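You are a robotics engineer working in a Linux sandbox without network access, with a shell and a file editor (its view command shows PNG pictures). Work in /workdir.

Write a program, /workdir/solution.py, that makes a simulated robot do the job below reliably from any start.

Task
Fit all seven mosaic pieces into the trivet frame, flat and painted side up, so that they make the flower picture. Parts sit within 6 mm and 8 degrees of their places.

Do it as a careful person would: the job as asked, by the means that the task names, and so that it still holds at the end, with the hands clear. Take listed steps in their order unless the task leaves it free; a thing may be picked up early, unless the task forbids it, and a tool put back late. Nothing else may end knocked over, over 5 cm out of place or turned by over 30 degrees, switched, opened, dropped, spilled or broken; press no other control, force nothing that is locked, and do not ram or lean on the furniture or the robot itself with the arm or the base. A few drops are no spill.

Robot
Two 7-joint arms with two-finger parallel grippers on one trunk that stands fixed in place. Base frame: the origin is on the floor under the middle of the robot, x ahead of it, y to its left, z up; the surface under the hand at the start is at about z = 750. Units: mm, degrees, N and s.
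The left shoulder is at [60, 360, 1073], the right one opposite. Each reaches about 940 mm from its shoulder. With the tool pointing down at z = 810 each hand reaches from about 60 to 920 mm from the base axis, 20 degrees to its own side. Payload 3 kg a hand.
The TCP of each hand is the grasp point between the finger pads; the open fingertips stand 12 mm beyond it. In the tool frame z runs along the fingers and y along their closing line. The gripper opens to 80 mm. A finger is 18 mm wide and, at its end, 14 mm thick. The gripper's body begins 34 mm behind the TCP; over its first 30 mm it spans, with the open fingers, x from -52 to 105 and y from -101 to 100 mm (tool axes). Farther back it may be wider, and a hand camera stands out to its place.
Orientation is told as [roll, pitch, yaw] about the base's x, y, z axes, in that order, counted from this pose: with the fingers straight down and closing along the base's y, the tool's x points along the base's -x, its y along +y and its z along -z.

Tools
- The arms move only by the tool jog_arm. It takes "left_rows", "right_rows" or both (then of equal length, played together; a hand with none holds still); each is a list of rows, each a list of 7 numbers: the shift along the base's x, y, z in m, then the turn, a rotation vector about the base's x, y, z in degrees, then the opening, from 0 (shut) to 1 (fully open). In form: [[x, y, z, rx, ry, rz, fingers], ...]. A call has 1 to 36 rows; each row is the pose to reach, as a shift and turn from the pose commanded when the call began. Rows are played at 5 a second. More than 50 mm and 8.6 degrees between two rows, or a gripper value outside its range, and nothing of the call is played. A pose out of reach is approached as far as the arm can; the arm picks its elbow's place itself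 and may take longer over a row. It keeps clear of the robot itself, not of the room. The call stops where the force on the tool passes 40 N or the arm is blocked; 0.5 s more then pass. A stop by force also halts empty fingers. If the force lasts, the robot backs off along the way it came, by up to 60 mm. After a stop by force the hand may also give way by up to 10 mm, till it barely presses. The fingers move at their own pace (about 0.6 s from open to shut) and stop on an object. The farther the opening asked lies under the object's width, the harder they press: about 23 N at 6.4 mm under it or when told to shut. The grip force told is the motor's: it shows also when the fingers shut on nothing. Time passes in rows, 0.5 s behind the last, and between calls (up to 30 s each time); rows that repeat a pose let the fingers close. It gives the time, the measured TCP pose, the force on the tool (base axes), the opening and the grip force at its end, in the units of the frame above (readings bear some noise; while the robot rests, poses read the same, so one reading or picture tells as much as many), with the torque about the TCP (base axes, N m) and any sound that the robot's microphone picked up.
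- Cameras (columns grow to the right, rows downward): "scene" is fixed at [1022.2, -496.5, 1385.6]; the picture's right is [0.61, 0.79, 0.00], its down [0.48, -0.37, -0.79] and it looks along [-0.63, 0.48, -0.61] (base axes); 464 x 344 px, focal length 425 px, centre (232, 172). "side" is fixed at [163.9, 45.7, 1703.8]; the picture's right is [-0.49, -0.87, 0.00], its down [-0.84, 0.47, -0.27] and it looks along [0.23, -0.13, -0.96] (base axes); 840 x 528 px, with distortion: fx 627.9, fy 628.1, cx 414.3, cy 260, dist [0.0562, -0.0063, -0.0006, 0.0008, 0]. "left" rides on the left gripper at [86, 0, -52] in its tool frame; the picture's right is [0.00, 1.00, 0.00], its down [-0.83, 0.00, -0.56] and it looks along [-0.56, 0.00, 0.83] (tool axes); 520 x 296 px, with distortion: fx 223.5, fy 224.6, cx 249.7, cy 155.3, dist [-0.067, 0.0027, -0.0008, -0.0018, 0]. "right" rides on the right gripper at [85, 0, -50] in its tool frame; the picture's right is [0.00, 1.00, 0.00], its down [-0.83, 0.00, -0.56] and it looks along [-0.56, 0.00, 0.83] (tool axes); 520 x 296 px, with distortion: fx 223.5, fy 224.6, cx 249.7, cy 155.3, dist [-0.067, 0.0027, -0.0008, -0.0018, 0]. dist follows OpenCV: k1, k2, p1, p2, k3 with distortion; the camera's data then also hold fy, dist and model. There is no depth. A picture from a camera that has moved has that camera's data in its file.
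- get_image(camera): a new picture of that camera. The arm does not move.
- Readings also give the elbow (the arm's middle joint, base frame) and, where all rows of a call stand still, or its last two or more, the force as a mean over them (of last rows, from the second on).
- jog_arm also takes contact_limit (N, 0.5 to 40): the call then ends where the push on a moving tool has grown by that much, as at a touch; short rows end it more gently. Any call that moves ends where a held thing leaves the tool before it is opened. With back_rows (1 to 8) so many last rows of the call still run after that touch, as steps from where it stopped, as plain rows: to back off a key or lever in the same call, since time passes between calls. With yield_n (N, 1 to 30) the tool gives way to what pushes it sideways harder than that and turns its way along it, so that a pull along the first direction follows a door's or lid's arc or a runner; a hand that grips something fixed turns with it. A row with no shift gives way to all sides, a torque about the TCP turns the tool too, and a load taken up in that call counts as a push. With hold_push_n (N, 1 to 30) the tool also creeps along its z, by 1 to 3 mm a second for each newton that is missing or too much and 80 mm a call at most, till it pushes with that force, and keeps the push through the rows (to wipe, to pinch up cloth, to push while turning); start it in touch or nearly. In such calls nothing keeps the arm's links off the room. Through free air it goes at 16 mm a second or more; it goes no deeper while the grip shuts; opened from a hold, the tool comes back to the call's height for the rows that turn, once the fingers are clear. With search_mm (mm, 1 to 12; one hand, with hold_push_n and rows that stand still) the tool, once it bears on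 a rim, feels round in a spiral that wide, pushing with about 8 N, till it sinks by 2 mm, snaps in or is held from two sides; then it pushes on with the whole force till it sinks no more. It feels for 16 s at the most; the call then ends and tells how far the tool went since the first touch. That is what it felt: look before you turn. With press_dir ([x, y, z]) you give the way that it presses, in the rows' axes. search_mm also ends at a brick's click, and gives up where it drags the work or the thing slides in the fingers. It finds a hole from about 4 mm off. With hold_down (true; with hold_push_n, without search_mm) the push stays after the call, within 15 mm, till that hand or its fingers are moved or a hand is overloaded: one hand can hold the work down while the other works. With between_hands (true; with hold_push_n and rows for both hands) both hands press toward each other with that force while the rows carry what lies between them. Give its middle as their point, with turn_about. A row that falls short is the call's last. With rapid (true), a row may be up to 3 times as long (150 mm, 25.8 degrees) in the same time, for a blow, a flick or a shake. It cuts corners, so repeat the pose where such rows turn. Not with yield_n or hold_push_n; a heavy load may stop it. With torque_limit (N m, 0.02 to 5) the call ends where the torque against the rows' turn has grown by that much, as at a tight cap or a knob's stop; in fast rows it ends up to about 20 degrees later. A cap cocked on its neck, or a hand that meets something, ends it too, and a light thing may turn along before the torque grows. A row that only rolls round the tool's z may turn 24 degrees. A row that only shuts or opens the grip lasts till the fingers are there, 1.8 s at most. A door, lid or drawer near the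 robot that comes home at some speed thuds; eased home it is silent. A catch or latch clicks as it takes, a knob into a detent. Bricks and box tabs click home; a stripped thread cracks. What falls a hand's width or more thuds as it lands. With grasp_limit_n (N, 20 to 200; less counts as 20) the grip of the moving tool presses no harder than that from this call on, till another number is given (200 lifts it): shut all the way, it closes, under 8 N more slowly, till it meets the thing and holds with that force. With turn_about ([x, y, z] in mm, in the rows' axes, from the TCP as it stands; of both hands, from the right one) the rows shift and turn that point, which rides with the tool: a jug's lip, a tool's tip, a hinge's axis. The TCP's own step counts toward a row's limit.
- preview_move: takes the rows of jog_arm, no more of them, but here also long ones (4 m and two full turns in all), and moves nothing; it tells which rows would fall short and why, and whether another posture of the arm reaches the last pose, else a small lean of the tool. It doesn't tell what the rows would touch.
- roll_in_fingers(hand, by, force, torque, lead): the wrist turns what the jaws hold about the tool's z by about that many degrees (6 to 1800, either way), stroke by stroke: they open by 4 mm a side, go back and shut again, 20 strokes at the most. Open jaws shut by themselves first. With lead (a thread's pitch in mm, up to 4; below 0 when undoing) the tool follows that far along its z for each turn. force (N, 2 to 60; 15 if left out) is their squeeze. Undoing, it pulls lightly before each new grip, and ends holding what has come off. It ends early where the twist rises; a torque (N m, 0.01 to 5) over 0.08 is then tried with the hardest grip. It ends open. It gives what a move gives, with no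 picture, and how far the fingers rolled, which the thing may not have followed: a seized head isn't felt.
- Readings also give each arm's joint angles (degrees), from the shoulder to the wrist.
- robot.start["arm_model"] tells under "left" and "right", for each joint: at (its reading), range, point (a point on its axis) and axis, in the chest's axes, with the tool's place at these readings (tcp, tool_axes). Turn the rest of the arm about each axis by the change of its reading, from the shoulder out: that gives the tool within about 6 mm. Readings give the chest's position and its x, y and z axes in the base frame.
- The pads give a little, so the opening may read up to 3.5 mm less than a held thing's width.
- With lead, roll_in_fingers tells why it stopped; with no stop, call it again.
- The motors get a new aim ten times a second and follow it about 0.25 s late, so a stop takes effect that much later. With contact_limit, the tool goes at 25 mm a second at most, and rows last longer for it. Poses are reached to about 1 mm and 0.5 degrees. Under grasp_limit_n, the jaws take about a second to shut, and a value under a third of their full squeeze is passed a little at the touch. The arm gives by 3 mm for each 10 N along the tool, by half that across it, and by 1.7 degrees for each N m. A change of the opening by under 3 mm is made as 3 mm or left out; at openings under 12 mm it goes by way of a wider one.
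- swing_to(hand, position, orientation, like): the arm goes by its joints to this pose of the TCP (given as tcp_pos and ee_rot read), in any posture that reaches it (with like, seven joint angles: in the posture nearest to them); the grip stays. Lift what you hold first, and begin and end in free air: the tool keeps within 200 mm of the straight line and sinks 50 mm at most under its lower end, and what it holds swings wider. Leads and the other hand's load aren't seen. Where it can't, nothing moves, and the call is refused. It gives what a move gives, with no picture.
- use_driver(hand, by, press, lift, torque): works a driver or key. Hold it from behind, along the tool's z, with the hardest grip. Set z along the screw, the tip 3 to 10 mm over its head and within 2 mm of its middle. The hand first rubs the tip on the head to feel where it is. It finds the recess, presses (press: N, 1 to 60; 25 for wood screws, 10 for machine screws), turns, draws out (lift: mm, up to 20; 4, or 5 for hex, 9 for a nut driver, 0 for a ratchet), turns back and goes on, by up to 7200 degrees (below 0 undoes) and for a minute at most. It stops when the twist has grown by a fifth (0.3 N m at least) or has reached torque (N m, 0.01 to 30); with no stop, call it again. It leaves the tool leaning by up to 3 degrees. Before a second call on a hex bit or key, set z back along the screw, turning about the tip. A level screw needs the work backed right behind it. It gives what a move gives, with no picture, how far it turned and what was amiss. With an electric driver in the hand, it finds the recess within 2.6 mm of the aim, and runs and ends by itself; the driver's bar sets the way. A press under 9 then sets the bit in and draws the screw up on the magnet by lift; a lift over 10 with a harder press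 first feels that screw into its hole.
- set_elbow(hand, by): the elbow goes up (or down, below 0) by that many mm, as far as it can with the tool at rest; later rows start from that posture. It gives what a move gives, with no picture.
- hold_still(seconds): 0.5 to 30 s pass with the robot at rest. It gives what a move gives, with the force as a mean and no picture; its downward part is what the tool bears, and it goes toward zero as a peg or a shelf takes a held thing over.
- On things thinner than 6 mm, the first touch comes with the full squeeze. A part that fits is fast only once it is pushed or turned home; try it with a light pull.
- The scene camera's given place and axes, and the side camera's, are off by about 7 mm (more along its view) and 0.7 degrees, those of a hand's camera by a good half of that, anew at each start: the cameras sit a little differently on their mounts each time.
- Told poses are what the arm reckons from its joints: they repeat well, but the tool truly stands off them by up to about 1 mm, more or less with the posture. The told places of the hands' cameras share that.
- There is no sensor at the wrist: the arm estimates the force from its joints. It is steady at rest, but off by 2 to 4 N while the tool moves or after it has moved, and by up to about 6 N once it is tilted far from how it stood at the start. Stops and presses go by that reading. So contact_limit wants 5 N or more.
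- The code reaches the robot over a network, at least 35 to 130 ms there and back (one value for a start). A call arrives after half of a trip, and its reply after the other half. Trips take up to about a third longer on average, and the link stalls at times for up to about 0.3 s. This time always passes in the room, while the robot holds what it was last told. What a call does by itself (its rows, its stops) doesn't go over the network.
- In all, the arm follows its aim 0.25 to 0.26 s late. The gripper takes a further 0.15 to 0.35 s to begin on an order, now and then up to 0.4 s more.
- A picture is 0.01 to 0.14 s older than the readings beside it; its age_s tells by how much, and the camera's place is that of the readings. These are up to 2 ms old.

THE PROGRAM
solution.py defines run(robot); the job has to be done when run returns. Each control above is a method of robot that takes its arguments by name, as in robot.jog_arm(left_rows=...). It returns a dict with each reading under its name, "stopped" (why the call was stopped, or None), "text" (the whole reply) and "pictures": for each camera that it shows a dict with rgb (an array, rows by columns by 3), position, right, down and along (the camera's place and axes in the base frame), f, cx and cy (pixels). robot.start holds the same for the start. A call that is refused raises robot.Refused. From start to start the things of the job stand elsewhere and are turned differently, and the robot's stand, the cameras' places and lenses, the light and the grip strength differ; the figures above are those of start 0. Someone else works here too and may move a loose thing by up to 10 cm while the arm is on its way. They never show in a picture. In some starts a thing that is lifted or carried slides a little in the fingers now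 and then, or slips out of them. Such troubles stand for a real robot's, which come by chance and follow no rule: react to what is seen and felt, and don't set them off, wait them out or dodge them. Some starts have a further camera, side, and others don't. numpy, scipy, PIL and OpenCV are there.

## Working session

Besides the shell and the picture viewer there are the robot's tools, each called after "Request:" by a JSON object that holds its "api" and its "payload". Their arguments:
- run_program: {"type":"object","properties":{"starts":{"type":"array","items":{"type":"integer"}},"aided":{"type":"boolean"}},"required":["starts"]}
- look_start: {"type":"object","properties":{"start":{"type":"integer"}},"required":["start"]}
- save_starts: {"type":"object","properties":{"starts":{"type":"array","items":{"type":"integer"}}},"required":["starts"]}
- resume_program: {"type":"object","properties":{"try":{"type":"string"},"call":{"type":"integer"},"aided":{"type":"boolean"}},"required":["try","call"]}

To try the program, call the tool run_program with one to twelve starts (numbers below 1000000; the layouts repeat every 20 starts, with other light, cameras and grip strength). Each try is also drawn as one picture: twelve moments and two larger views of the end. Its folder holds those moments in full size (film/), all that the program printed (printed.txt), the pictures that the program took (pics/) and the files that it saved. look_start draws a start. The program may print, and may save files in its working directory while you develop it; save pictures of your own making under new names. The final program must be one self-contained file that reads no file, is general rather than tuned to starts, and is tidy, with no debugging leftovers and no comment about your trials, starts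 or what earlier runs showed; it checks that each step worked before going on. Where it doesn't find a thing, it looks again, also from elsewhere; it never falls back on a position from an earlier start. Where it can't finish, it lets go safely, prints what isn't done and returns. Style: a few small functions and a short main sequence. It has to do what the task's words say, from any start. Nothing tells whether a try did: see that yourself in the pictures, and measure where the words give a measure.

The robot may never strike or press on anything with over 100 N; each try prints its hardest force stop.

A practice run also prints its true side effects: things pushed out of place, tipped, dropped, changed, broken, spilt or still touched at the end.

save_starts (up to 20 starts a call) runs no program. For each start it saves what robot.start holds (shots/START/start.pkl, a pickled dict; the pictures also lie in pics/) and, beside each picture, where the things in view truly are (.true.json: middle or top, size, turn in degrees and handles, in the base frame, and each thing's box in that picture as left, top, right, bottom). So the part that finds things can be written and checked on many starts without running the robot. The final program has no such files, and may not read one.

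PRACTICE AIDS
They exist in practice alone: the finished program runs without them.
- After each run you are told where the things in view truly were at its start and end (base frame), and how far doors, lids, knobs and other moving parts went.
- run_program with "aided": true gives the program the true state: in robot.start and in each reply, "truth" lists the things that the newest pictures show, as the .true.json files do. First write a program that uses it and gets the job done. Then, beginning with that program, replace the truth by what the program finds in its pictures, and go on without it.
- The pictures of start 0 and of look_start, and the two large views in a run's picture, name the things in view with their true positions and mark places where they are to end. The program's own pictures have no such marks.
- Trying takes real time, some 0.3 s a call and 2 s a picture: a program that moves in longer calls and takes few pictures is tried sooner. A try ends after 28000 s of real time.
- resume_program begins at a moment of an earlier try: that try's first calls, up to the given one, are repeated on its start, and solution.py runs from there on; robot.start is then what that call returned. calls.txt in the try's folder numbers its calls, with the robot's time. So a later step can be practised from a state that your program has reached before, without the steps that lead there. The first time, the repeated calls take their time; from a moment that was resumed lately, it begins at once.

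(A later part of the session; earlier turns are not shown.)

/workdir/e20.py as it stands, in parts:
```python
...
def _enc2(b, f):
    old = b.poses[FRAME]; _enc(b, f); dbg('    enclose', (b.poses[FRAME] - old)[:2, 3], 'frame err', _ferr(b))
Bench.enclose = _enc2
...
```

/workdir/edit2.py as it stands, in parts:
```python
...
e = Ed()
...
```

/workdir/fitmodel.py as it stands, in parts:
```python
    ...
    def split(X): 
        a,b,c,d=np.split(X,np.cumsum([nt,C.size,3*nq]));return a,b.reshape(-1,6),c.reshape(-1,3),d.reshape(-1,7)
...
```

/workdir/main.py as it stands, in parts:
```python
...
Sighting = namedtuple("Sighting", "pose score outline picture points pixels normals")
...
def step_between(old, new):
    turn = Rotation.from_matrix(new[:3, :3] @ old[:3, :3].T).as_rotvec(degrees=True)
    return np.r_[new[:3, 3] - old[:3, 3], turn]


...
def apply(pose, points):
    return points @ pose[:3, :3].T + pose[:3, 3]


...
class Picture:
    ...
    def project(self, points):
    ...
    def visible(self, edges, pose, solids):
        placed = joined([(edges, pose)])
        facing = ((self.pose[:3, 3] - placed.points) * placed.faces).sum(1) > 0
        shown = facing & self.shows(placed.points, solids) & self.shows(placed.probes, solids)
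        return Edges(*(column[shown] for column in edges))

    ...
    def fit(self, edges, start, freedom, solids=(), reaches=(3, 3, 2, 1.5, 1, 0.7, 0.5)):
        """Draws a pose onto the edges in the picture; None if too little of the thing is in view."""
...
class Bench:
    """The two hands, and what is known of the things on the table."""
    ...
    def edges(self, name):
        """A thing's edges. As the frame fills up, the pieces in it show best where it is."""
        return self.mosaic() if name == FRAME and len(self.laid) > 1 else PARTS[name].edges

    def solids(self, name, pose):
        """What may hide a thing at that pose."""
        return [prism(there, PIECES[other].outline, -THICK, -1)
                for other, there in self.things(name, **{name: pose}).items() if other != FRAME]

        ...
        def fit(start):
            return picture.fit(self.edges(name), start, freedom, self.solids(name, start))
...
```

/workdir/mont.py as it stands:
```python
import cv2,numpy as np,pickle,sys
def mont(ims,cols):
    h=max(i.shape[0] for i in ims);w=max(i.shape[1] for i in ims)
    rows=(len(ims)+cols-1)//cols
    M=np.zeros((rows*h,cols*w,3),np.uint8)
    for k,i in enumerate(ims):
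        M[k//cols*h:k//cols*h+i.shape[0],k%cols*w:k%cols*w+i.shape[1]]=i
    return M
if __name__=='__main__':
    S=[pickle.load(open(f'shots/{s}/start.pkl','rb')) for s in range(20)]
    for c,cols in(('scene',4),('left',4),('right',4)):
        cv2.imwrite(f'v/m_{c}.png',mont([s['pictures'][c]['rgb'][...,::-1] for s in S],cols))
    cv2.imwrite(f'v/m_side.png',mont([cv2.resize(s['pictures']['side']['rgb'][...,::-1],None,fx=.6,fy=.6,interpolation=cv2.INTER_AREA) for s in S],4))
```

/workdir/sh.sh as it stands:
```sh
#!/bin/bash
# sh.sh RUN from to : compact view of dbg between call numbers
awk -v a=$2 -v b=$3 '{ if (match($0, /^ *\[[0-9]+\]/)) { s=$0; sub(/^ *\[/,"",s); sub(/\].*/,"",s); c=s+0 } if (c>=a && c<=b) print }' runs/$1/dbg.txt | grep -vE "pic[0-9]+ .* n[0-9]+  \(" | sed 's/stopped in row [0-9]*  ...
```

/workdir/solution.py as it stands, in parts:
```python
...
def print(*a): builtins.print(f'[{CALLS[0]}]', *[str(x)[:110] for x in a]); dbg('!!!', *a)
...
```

```bash
cd /workdir && ./sh.sh 018_start14 355 402; grep -h "follow" runs/018_*/dbg.txt | sort | uniq -c | sort -rn | head -50; grep -h "frame err" runs/018_*/dbg.txt | awk '{print}' | head -100 | tr '\n' ' ' | sed 's/    enclose//g; s/frame err/E/g' | cut -c1-3500
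```

```text
[355] t=699.6 GRASP flower centre right cost 28.1 w 54.6 grip (0.1,-2.2,8.0 yaw 118.3 tilt 0.0) to place
    pic94 flower centre 0.92/0.88 n284 [ 1.  -1.3 -0.4 -0.1  0.5  0.1] (611.2,-290.1,761.6 yaw -8.0 tilt 0.5)
    [359] ease [-0.  -0.1 -0.1 -0.  -0.3 -0.1] F [-0.6, 0.1, -0.7] w 62.6
    width 53.6 44.1 yaw 110
    pic95 flower centre NONE
    pic96 flower centre NONE
    pic97 flower centre NONE
!!! The flower centre isn't seen in the fingers.
    [371] stop: touch [ 0.6  0.4  6.5 -0.   0.1 -0.1] [-1.4, -0.2, -0.3] w 53.4
    [371] ease [ 0.6  0.4  6.5 -0.   0.1 -0.1] F [-1.4, -0.2, -0.3] w 53.4
[383] SURVEY 
    trivet frame (719.2,3.1,762.0 yaw -89.2 tilt 0.0) 
    flower centre (611.5,-291.9,762.0 yaw -7.4 tilt 0.0) ['stem', 'top petals', 'leaves', 'three dots', 'side petals', 'two dots']
    pic102 trivet frame  0.98/0.95 n1925 [-2.2 -1.1 -0.3  0.2 -0.3  0. ] (717.0,2.0,761.7 yaw -89.2 tilt 0.3)
    pic102 stem          0.98/0.95 n316 [-0.  -0.1 -0.5  0.1 -0.   0.1] (667.0,17.0,769.5 yaw -89.3 tilt 0.1)
    pic102 top petals    0.94/0.85 n288 [-0.  -0.  -0.1  0.1 -0.1 -0.1] (765.3,-5.6,769.9 yaw -89.4 tilt 0.1)
    pic102 leaves        0.97/0.95 n287 [-0.1  0.  -0.   0.  -0.   0.1] (695.0,50.2,770.0 yaw -89.1 tilt 0.0)
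    pic102 three dots    0.99/0.99 n346 [ 0.   0.  -0.5  0.1 -0.  -0.1] (677.6,-40.4,769.5 yaw -89.3 tilt 0.1)
    pic102 side petals   0.99/0.98 n347 [-0.2  0.2 -0.  -0.1  0.  -0.1] (743.9,-46.0,770.0 yaw -89.5 tilt 0.1)
    pic102 two dots      0.98/0.96 n335 [-0.  -0.   0.1  0.1 -0.1  0.1] (755.1,44.8,770.1 yaw -88.8 tilt 0.2)
    enclose [0. 0.] frame err [ 1.  -0.  -0.2]
    LAID stem[-0.  -0.6 -0.1] top p[-0.2  0.5 -0.2] leave[-0.4 -0.4  0.1] three[ 0.2 -0.6 -0.1] side [ 0.   0.2 -0.3] two d[0.3 0.4 0.4] strays []
[385] t=759.1 GRASP flower centre right cost 28.5 w 57.6 grip (-0.6,0.5,8.0 yaw 48.3 tilt 0.0) to place
    pic103 flower centre 0.89/0.83 n274 [1.9 1.  0.2 0.2 0.2 0.2] (613.3,-291.0,762.2 yaw -7.3 tilt 0.3)
    [389] ease [ 0.3 -0.3  0.1 -0.  -0.1 -0.1] F [-1.2, -0.1, -0.5] w 66.0
    width 56.4 43.7 yaw 41
    pic104 flower centre 0.81/0.47 n224 [-0.6  0.  -0.3 -0.1  0.  -0.2] (715.0,0.1,788.9 yaw -89.2 tilt 0.3)
    follow [ 0.1 -0.5  0. ]
    entry [ 0.2 -0.4  0.   0.   0.  -0.3] gap 2.0
    [395] ease [-0.1 -0.1  0.1 -0.  -0.1 -0.1] F [-0.9, -0.5, -1.1] w 56.4
[397] EXAMINE flower centre
    pic105 flower centre 0.93/0.90 n285 [ 0.3  0.5 -5.2  0.5  0.1 -0. ] (715.3,-0.5,770.1 yaw -89.5 tilt 0.5)
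    -> (715.3,-0.5,770.1 yaw -89.5 tilt 0.5) seated [-0.2  0.2  0.1  0.5 -0.  -0.4]
    pic106 trivet frame  0.98/0.96 n1931 [-0.3  0.6 -0.3 -0.  -0.2 -0.1] (716.8,2.1,761.7 yaw -89.3 tilt 0.2)
    pic106 flower centre 0.87/0.85 n268 [-0.6  0.4 -0.3  0.  -0.  -0. ] (714.7,-0.0,769.7 yaw -89.5 tilt 0.0)
    pic106 stem          0.98/0.94 n315 [-0.   0.  -0.5  0.  -0.1  0. ] (666.8,17.2,769.5 yaw -89.3 tilt 0.1)
    pic106 top petals    0.95/0.89 n290 [-0.1  0.  -0.1  0.  -0.1  0. ] (765.0,-5.5,769.9 yaw -89.4 tilt 0.1)
    pic106 leaves        0.98/0.97 n290 [-0.   0.  -0.2 -0.  -0.   0. ] (694.8,50.4,769.8 yaw -89.2 tilt 0.0)
    pic106 three dots    0.99/0.99 n347 [ 0.  -0.  -0.4  0.1 -0.   0.1] (677.4,-40.3,769.6 yaw -89.2 tilt 0.1)
    pic106 side petals   1.00/0.99 n351 [ 0.  -0.  -0.  -0.1  0.   0.1] (743.6,-45.9,770.0 yaw -89.5 tilt 0.1)
    pic106 two dots      0.99/0.99 n338 [ 0.   0.  -0.2  0.  -0.1 -0. ] (754.9,44.9,769.8 yaw -88.9 tilt 0.1)
    enclose [0. 0.] frame err [ 0.8  0.1 -0.3]
    LAID flowe[ 0.  -0.5 -0.2] stem[-0.  -0.6 -0.1] top p[-0.2  0.4 -0.2] leave[-0.4 -0.4  0.1] three[ 0.2 -0.6  0. ] side [ 0.   0.2 -0.2] two d[0.3 0.4 0.4] strays []
!!! The mosaic is complete.
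!!! real 785 cpu 136 pictures 107
     19     follow [0. 0. 0.]
      1     follow [1.7 0.  0. ]
      1     follow [0.7 1.3 0.1]
      1     follow [0.7 0.5 0. ]
      1     follow [0.5 0.4 0. ]
      1     follow [0.3 1.1 0.6]
      1     follow [0.1 0.8 0. ]
      1     follow [0.1 0.2 0.4]
      1     follow [0.  0.6 0.1]
      1     follow [-2.  -0.9  0.1]
      1     follow [-1.8  2.2  0. ]
      1     follow [-1.8  1.1  0. ]
      1     follow [-1.7  0.4  0. ]
      1     follow [-1.4  1.6  0.1]
      1     follow [-1.   0.1  0. ]
      1     follow [-0.9  0.8 -0.1]
      1     follow [-0.9  0.4  0.1]
      1     follow [-0.7  0.8  0. ]
      1     follow [-0.7  0.3 -0.1]
      1     follow [-0.6 -0.4 -0. ]
      1     follow [-0.6 -0.2  0. ]
      1     follow [-0.6  0.7 -0.1]
      1     follow [-0.6  0.3 -0. ]
      1     follow [-0.5 -1.  -0.1]
      1     follow [-0.5  0.3 -0. ]
      1     follow [-0.4  0.4  0. ]
      1     follow [-0.3 -0.4  0.1]
      1     follow [-0.3 -0.3 -0. ]
      1     follow [-0.2 -0.1 -0. ]
      1     follow [-0.2  0.8  0.3]
      1     follow [-0.2  0.6  0. ]
      1     follow [-0.2  0.4 -0. ]
      1     follow [-0.1 -0.7 -0.1]
      1     follow [-0.1 -0.4 -0.2]
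      1     follow [-0.1 -0.2 -0. ]
      1     follow [-0.   0.3 -0. ]
      1     follow [ 1.5  0.1 -0.4]
      1     follow [ 1.3 -0.   0. ]
      1     follow [ 1.2 -0.1 -0.5]
      1     follow [ 1.  -0.5 -0. ]
      1     follow [ 0.9 -0.5  0. ]
      1     follow [ 0.9 -0.2 -0. ]
      1     follow [ 0.8 -1.1 -0.4]
      1     follow [ 0.7 -0.5 -0.1]
      1     follow [ 0.7 -0.3 -0. ]
      1     follow [ 0.6 -1.2  0. ]
      1     follow [ 0.6 -0.4 -0. ]
      1     follow [ 0.6 -0.3 -0.5]
      1     follow [ 0.4 -0.6 -0. ]
      1     follow [ 0.4 -0.4  0.1]
 [0. 0.] E [ 0.2 -1.2 -0.2]  [0. 0.] E [ 0.8 -0.9 -0.2]  [0. 0.] E [ 0.9 -1.1 -0.1]  [0. 0.] E [ 0.9 -0.4  0.5]  [0. 0.] E [ 0.8 -1.   0.6]  [0. 0.] E [ 1.  -1.   0.7]  [0. 0.] E [ 0.  -1.3 -0.7]  [-0.1 -0. ] E [-0.1 -1.1 -0. ]  [0. 0.] E [-0.5 -0.9  0.3]  [0. 0.] E [-0.5 -0.7  0.2]  [0. 0.] E [-0.7 -0.1  0.6]  [0. 0.] E [-0.7 -0.1  0.8]  [0. 0.] E [-0.7  0.3  0.8]  [0.1 0. ] E [-0.8 -1.2  0.7]  [0. 0.] E [-0.6 -1.   0.8]  [0. 0.] E [-1.1 -0.3  0.8]  [-0. -0.] E [-1.1 -1.2  0.8]  [-0.1 -0. ] E [-0.9 -0.7  0.8]  [0. 0.] E [-0.4 -0.   0.2]  [0. 0.] E [ 0.2 -1.2  0.5]  [-0.2  0. ] E [ 0.  -1.   0.6]  [0. 0.] E [ 0.  -1.2  0.8]  [0. 0.] E [-0.1 -1.  -0. ]  [0. 0.] E [ 0.1 -0.9 -0.2]  [0. 0.] E [ 0.1 -0.9 -0.2]  [0. 0.] E [ 0.1 -1.3 -0.5]  [0. 0.] E [-0.7 -0.8  1.1]  [0. 0.] E [-1.  -0.4  1.3]  [0. 0.] E [ 1.  -0.2 -1.1]  [0. 0.] E [ 1.1  0.4 -1. ]  [0. 0.] E [ 1.1  0.1 -1.1]  [0. 0.] E [-1.1 -0.1  1.8]  [0. 0.] E [ 0.7  0.9 -0.2]  [0. 0.] E [-1.   0.5  1.8]  [0. 0.] E [-1.   0.1  1.2]  [0. 0.] E [-0.6 -1.   1.5]  [0. 0.] E [ 0.9 -0.3 -0.4]  [0. 0.] E [ 0.7 -0.3 -0.1]  [0. 0.] E [ 0.6  0.2 -0.1]  [0. 0.] E [ 0.9 -0.  -0.1]  [0. 0.] E [ 0.7  0.  -0.1]  [0. 0.] E [ 1.1 -0.2 -0.2]  [0. 0.] E [ 1.  -0.  -0.2]  [0.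 0.] E [ 0.8  0.1 -0.3]  [0. 0.] E [-0.7 -0.7  0.4]  [0. 0.] E [-0.9 -0.5  0.4]  [0. 0.] E [-0.  -0.9  0.4]  [-0.   0.3] E [ 0.  -0.1  0.4]  [-0.   0.3] E [-0.1 -0.3  0.6]  [0. 0.] E [-0.2 -0.3 -0.1]  [0. 0.] E [-1.1 -0.5  0.4]  [0. 0.] E [-1.3 -0.6  0.4]  [0. 0.] E [-0.2  0.   0. ]  [0. 0.] E [0.1 0.1 0.1]  [-0.   0.1] E [-0.8 -0.2  0.6]  [0. 0.] E [-0.7  0.   0.7]  [0. 0.] E [ 0.1 -0.2  0. ]  [0. 0.] E [-0.  -1.6  0.8]  [0. 0.] E [0.4 0.5 0.5]  [0. 0.] E [0.8 0.  0.6]  [0. 0.] E [ 0.1 -0.7  0.9]  [0. 0.] E [ 0.3 -0.5  1. ]  [0. 0.] E [-0.1 -0.5  0.2]  [0. 0.] E [-0.3 -0.3  0.3]  [0. 0.] E [-1.  -1.8  0.7]  [0. 0.] E [-0.7 -1.8  0.7]  [0. 0.] E [ 0.5 -0.4  0.5]  [0. 0.] E [-1.1 -0.1  0.1]  [0. 0.] E [ 0.1 -0.5  0.3]  [-0.1  0.1] E [ 0.2 -0.3  0.3]  [0. 0.] E [ 0.8 -0.1  0.7]  [0. 0.] E [-0.1 -0.8  0.9]  [0. 0.] E [ 0.1 -0.8  1. ]  [0. 0.] E [-0.2  0.3  0.9]  [0. 0.] E [ 0.8 -0.   1. ]  [0. 0.] E [ 0.8 -1.4 -0.5]  [0. 0.] E [-0.1 -0.   0.8]  [0. 0.] E [0.3 0.2 0.8]  [-0.1  0. ] E [ 0.3 -1.3  0.1]  [0. 0.] E [ 0.2 -0.2  0.5]  [0.  0.1] E [-0.5 -0.6  0.6]  [0. 0.] E [ 0.  -0.5  0.6]  [0.  0.2] E [ 0.4 -1.6 -0.2]  [0. 0.] E [ 0.2 -0.5  0.6]  [0. 0.] E [-0.4 -1.   0.6]  [0. 0.] E [ 1.2 -1.2  0.5]  [0. 0.] E [ 0.7 -0.4  0.5]  [0. 0.] E [-0.  -0.5  0.6]  [0. 0.] E [-0.5 -0.4  0.7]  [0. 0.] E [ 0.8 -0.3  0.2]  [0. 0.] E [-0.4 -0.6  0.7]  [0. 0.] E [-0.5 -0.4  0.8]  [0. 0.] E [-0.2 -0.2  0.8]  [0. 0.] E [-0.6 -0.5  0.8]  [0. 0.] E [ 0.9 -0.5  0.2]  [0. 0.] E [ 0.1 -0.6  0.2]  [0. 0.] E [-0.5 -1.4  0.2]  [0. 0.] E [-0.9  0.   0.4]  [0. 0.] E [-0.2 -1.3  0.4]  [0. 0.] E [-0.1 -0.8  0.6] 
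```

```bash
cd /workdir && cat > lg.py <<'EOF'
import sys,pickle,glob,cv2,numpy as np,types
import main as M
from mont import mont
np.set_printoptions(suppress=True,precision=2,linewidth=200)
def load(run):
    L=pickle.load(open(f'runs/{run}/log.pkl','rb'))
    for d in L:
        d['pic']=M.Picture(d['pic']['lens'],d['pic']['pose'],d['pic']['fingers'])
        for s in d['spots']: s['seen']=s['seen'] and M.Sighting(*s['seen'])
    return L
def bench(s):
    b=M.Bench.__new__(M.Bench);b.poses=dict(s['poses']);b.laid=dict(s['laid']);return b
def raw(d,k=2): return cv2.resize(d['pic'].lens['rgb'][...,::-1],None,fx=k,fy=k,interpolation=cv2.INTER_CUBIC)
def dots(im,px,col,k=2):
    for p in px: cv2.circle(im,(int((p[0]+.5)*k),int((p[1]+.5)*k)),1,col,-1)
def show(d,which=None,k=2):
    im=raw(d,k).copy()
    for i,s in enumerate(d['spots']):
        if which is not None and i not in which: continue
        b=bench(s);e=b.edges(s['name']);seen=s['seen']
        if seen is None:
            dots(im,d['pic'].project(M.apply(s['guess'],e.points)),(255,0,255),k)
            r=d['pic'].fit(e,s['guess'],M.FREE,b.solids(s['name'],s['guess']))
            print('none',s['name'],r and (r.score,r.outline,M.step_between(s['guess'],r.pose)));continue
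        v=d['pic'].visible(e,seen.pose,b.solids(s['name'],seen.pose))
        dots(im,d['pic'].project(M.apply(seen.pose,v.points)),(0,0,255),k)
        dots(im,d['pic'].project(M.apply(seen.pose,seen.points)),(0,255,0),k)
    return im
if __name__=='__main__':
    L=load(sys.argv[1]);ims=[]
    for a in sys.argv[2:]:
        k,*w=map(int,a.split(':'));ims+=[raw(L[k]),show(L[k],w or None)]
    cv2.imwrite('v/a.png',mont(ims,2))
EOF
python lg.py 018_start14 95 96 97
```

```text
none flower centre (np.float64(0.7301038062283737), np.float64(0.39361702127659576), array([ 0.99,  0.35,  0.51, -0.19, -0.02,  0.52]))
none flower centre (np.float64(0.2542955326460481), np.float64(0.4742268041237113), array([ 0.94, -0.24,  0.85,  0.07, -0.42,  0.31]))
none flower centre (np.float64(0.7543859649122807), np.float64(0.36666666666666664), array([0.5 , 0.38, 0.15, 0.15, 0.1 , 0.75]))
```

View /workdir/v/a.png

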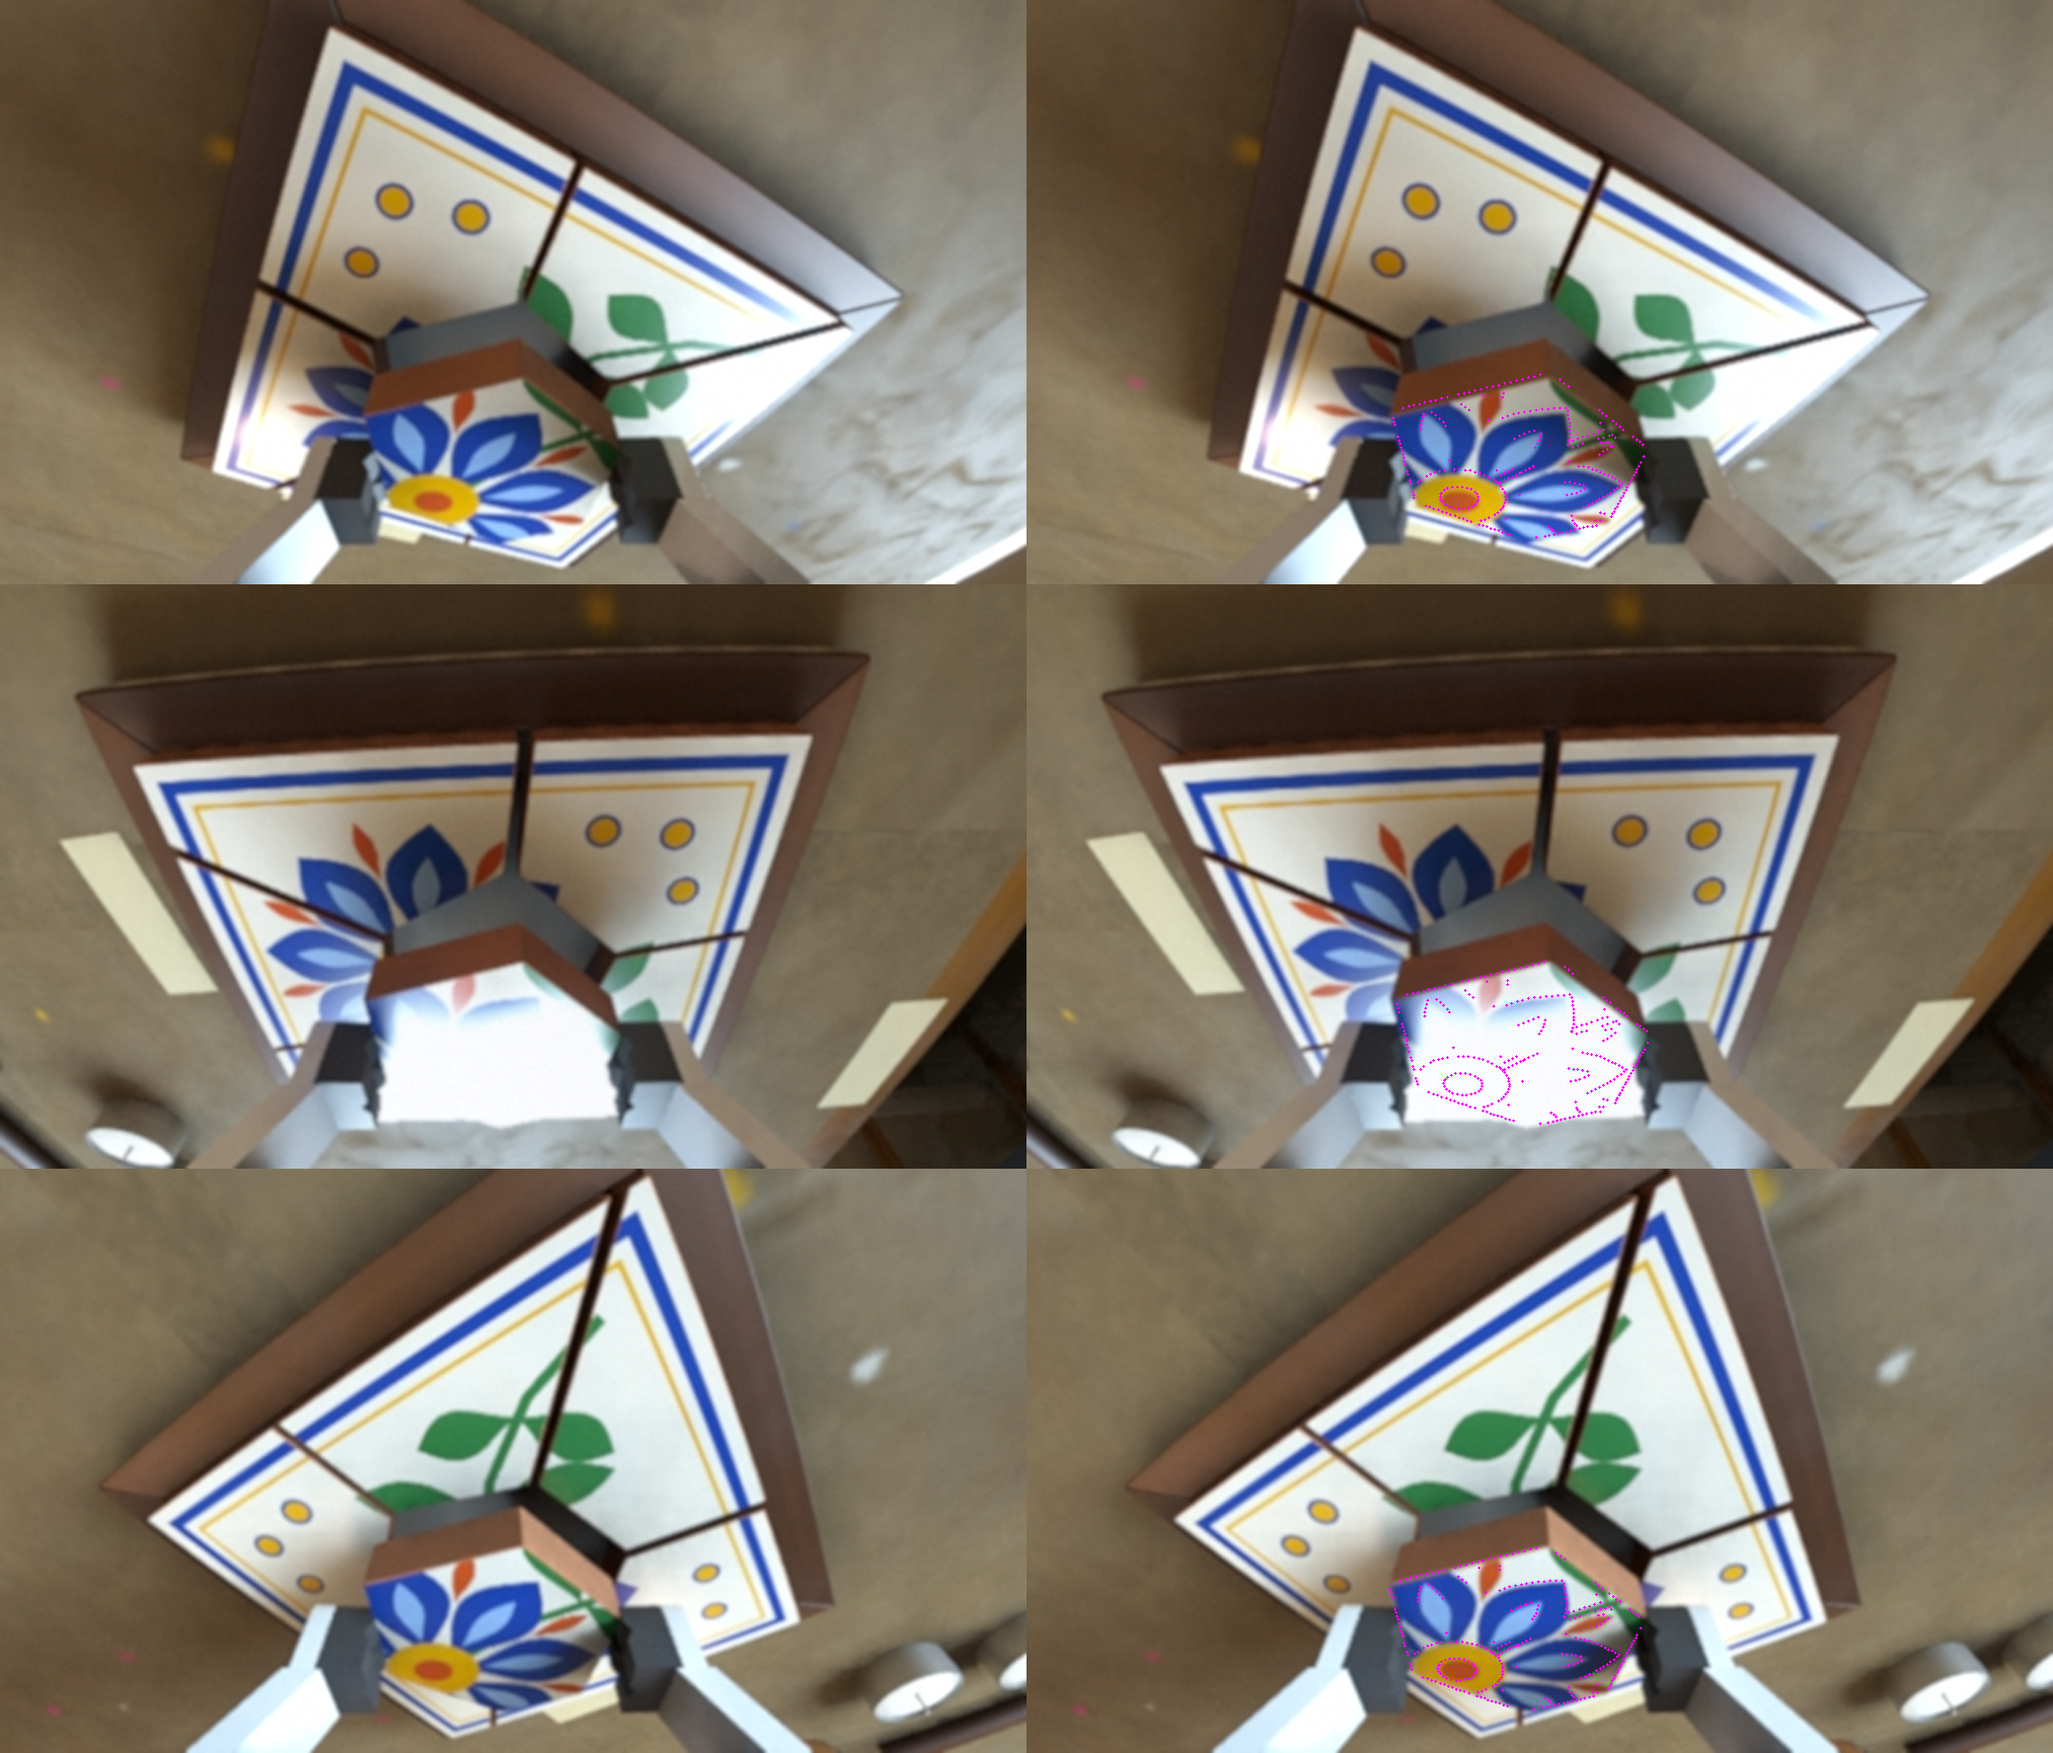

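```bash
cd /workdir && for r in runs/01[678]_*; do awk -v r=$r '/width/{h=1;next} /follow|ease|!!!/{h=0} h&&/pic/{print r,$0}' $r/dbg.txt; done | grep -v frame | sed 's/  */ /g' | awk '{for(i=1;i<=NF;i++) if($i ~ /^[01]\.[0-9][0-9]\/|^NONE/){split($i,a,"/"); print (a[1]>a[2]-0.12?a[1]:a[2]-0.12), $0}}' | sort -n | head -30 | cut -c1-120
```

```text
NONE runs/017_start14 pic46 top petals NONE
NONE runs/017_start18 pic63 stem NONE
NONE runs/017_start19 pic58 stem NONE
NONE runs/018_start14 pic82 top petals NONE
NONE runs/018_start14 pic95 flower centre NONE
NONE runs/018_start14 pic96 flower centre NONE
NONE runs/018_start14 pic97 flower centre NONE
0.62 runs/018_start13 pic36 top petals 0.50/0.74 n138 [-0.2 1.2 -0.4 1.3 0.8 0.2] (690.7,92.0,789.7 yaw -92.2 tilt 1.5)
0.69 runs/018_start1 pic49 stem 0.67/0.81 n176 [-1. 0.2 1. 0.2 -0.3 -0.5] (675.8,-1.0,790.7 yaw -63.9 tilt 0.6)
0.7 runs/017_start17 pic38 stem 0.42/0.82 n115 [-0.2 0.5 1. 0.2 -0. -1.8] (583.5,131.1,790.5 yaw -85.7 tilt 0.1)
0.7 runs/018_start14 pic91 stem 0.43/0.82 n121 [ 0.8 1.2 0.6 -0. 0. -1.7] (669.7,18.3,790.6 yaw -90.6 tilt 0.3)
0.7 runs/018_start15 pic58 stem 0.43/0.82 n109 [-1.7 -0.4 1.3 0. 0.6 -0.2] (705.2,98.5,790.8 yaw -88.1 tilt 0.7)
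0.7 runs/018_start2 pic46 stem 0.56/0.82 n144 [-1.8 0.6 0.6 -0.1 0.6 -0.4] (657.4,120.6,790.4 yaw -91.7 tilt 0.8)
0.71 runs/016_start10 pic47 stem 0.41/0.83 n113 [ 0.2 0.8 0.5 -0.1 0.4 -2. ] (667.6,-4.4,790.4 yaw -78.3 tilt 0.2)
0.71 runs/016_start13 pic63 stem 0.55/0.83 n146 [-0.8 -0. 1.6 0.2 0.5 -1.9] (596.8,120.7,791.3 yaw -95.9 tilt 0.6)
0.71 runs/018_start5 pic44 stem 0.66/0.83 n182 [-0.4 0.4 1.3 0.3 0.6 -1.5] (698.2,99.3,791.0 yaw -99.3 tilt 0.6)
0.73 runs/017_start11 pic39 stem 0.57/0.85 n158 [ 0.3 3.8 0.2 0.9 -0.1 -6.4] (659.9,-0.4,790.2 yaw -100.2 tilt 0.9)
0.73 runs/018_start0 pic38 stem 0.42/0.85 n121 [ 0.8 5.2 0. -0.4 0.1 -9.8] (545.1,20.8,790.2 yaw -97.4 tilt 0.4)
0.73 runs/018_start1 pic53 flower centre 0.73/0.42 n209 [-0.4 -0.2 0.3 0. -0.1 0. ] (726.7,3.2,790.1 yaw -63.1 tilt 0.4)
0.73 runs/018_start13 pic40 stem 0.58/0.85 n154 [-0.4 0.1 0.5 0.2 0. -1.6] (595.3,119.1,791.0 yaw -93.8 tilt 0.3)
0.74 runs/018_start16 pic42 stem 0.51/0.86 n133 [-1.3 0.3 0.8 -0. 0.2 -0.1] (633.0,53.9,790.8 yaw -87.0 tilt 0.2)
0.75 runs/016_start13 pic67 flower centre 0.75/0.45 n214 [-0.3 -0.4 0.7 0. 0.3 -0.2] (642.7,102.1,790.7 yaw -93.9 tilt 0
0.75 runs/018_start5 pic40 top petals 0.75/0.81 n210 [-0.1 0.9 -0.4 0.7 0.6 0.2] (791.0,62.5,789.8 yaw -98.0 tilt 1.1)
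0.76 runs/018_start13 pic44 flower centre 0.76/0.44 n220 [-0.8 -0.8 0.3 -0.1 0.4 0. ] (642.1,97.3,790.6 yaw -91.9 tilt 0
0.80 runs/017_start11 pic43 flower centre 0.80/0.50 n234 [-0.1 -0.4 0.1 0.1 0.2 0.2] (705.8,-23.9,789.9 yaw -93.3 tilt 0
0.80 runs/017_start12 pic43 flower centre 0.80/0.50 n220 [-1.4 0.1 -0.4 -0.5 -1.1 -1.7] (599.3,-50.4,789.1 yaw -78.0 til
0.80 runs/017_start19 pic63 flower centre 0.80/0.48 n225 [ 0.3 1.5 0.4 0.2 0.2 -0. ] (623.7,-0.3,789.9 yaw -97.1 tilt 0.
0.80 runs/018_start2 pic50 flower centre 0.80/0.53 n231 [ 0.9 -0.5 -0.1 -0.4 -0.6 0.2] (705.6,100.7,790.0 yaw -90.8 tilt
0.81 runs/017_start17 pic42 flower centre 0.81/0.50 n232 [ 0.7 1.4 0.5 0. 0.1 -0.4] (632.1,121.2,790.5 yaw -84.1 tilt 0.
0.81 runs/018_start14 pic104 flower centre 0.81/0.47 n224 [-0.6 0. -0.3 -0.1 0. -0.2] (715.0,0.1,788.9 yaw -89.2 tilt 0.
```

```bash
cd /workdir && python - <<'EOF'
import lg,cv2
from mont import mont
ims=[]
for run,k in (('018_start14',91),('018_start0',38),('018_start13',36)):
    d=lg.load(run)[k]; ims+=[lg.raw(d,3)[400:,400:1200],lg.show(d,None,3)[400:,400:1200]]
cv2.imwrite('v/a.png',mont(ims,2))
EOF
grep -A3 "GRASP stem" runs/018_start{0,14,15,2}/dbg.txt | cut -c1-150
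```

```text
runs/018_start0/dbg.txt:[137] t=233.6 GRASP stem right cost 8.3 w 43.0 grip (0.5,1.4,6.5 yaw 161.3 tilt 0.0) to place
runs/018_start0/dbg.txt-    pic37 stem          0.93/0.85 n301 [ 1.4 -1.4 -0.1  0.4 -0.1  0.1] (577.4,-279.7,761.9 yaw -162.0 tilt 0.4)
runs/018_start0/dbg.txt-    [142] ease [-0.7  0.   0.1 -0.  -0.1 -0.1] F [0.2, -1.9, -0.1] w 51.0
runs/018_start0/dbg.txt-    width 41.9 22.2 yaw -1
--
runs/018_start14/dbg.txt:[106] t=242.9 GRASP stem right cost 16.2 w 41.9 grip (0.0,4.6,6.5 yaw 0.0 tilt 0.0) to (601.4,59.1,762.0 yaw 90.0 tilt 0.0)
runs/018_start14/dbg.txt-    pic33 stem          NONE
runs/018_start14/dbg.txt-    pic34 stem          NONE
runs/018_start14/dbg.txt-!!! The stem isn't seen where it was expected.
--
runs/018_start14/dbg.txt:[323] t=649.8 GRASP stem right cost 28.2 w 55.1 grip (7.8,-1.9,6.5 yaw 46.6 tilt 0.0) to (761.4,-220.9,762.0 yaw 0.0 tilt 0.0
runs/018_start14/dbg.txt-    pic86 stem          0.95/0.89 n307 [ 1.6  0.9  0.2  0.   0.5 -0. ] (782.0,-318.4,762.2 yaw 43.2 tilt 0.5)
runs/018_start14/dbg.txt-    [327] ease [ 0.2 -0.4  0.3  0.2 -0.   0. ] F [-0.4, 0.4, -0.5] w 63.1
runs/018_start14/dbg.txt-    width 53.7 44.3 yaw 90
--
runs/018_start14/dbg.txt:[337] t=672.9 GRASP stem right cost 8.3 w 43.0 grip (0.5,1.4,6.5 yaw 161.3 tilt 0.0) to place
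runs/018_start14/dbg.txt-    pic90 stem          0.98/0.96 n317 [-1.2  0.1 -0.3 -0.5 -0.1  0. ] (760.0,-220.2,761.7 yaw 0.2 tilt 0.4)
runs/018_start14/dbg.txt-    [341] ease [-0.1  0.  -0.2 -0.1 -0.1 -0.1] F [-0.2, 0.6, -0.4] w 50.7
runs/018_start14/dbg.txt-    width 41.5 43.8 yaw 161
--
runs/018_start15/dbg.txt:[214] t=386.6 GRASP stem right cost 12.7 w 42.3 grip (2.5,1.1,6.5 yaw 161.3 tilt 0.0) to place
runs/018_start15/dbg.txt-    pic57 stem          0.98/0.96 n318 [-1.6 -0.4 -0.4  0.8 -0.1 -0. ] (771.0,-295.2,761.6 yaw -38.1 tilt 0.9)
runs/018_start15/dbg.txt-    [219] ease [-0.2 -0.2  0.  -0.2 -0.2  0.1] F [-1.1, -0.3, 1.9] w 50.8
runs/018_start15/dbg.txt-    width 41.4 25.8 yaw 123
--
runs/018_start2/dbg.txt:[168] t=304.2 GRASP stem right cost 11.0 w 43.0 grip (0.5,1.4,6.5 yaw 161.3 tilt 0.0) to place
runs/018_start2/dbg.txt-    pic45 stem          1.00/1.00 n323 [-0.4 -0.5 -0.2 -0.4 -0.1 -0.1] (742.4,-275.7,761.8 yaw 125.1 tilt 0.4)
runs/018_start2/dbg.txt-    [173] ease [ 0.4  0.2  0.1 -0.2  0.   0.1] F [1.9, 1.4, 1.6] w 51.0
runs/018_start2/dbg.txt-    width 41.9 26.0 yaw -74
```

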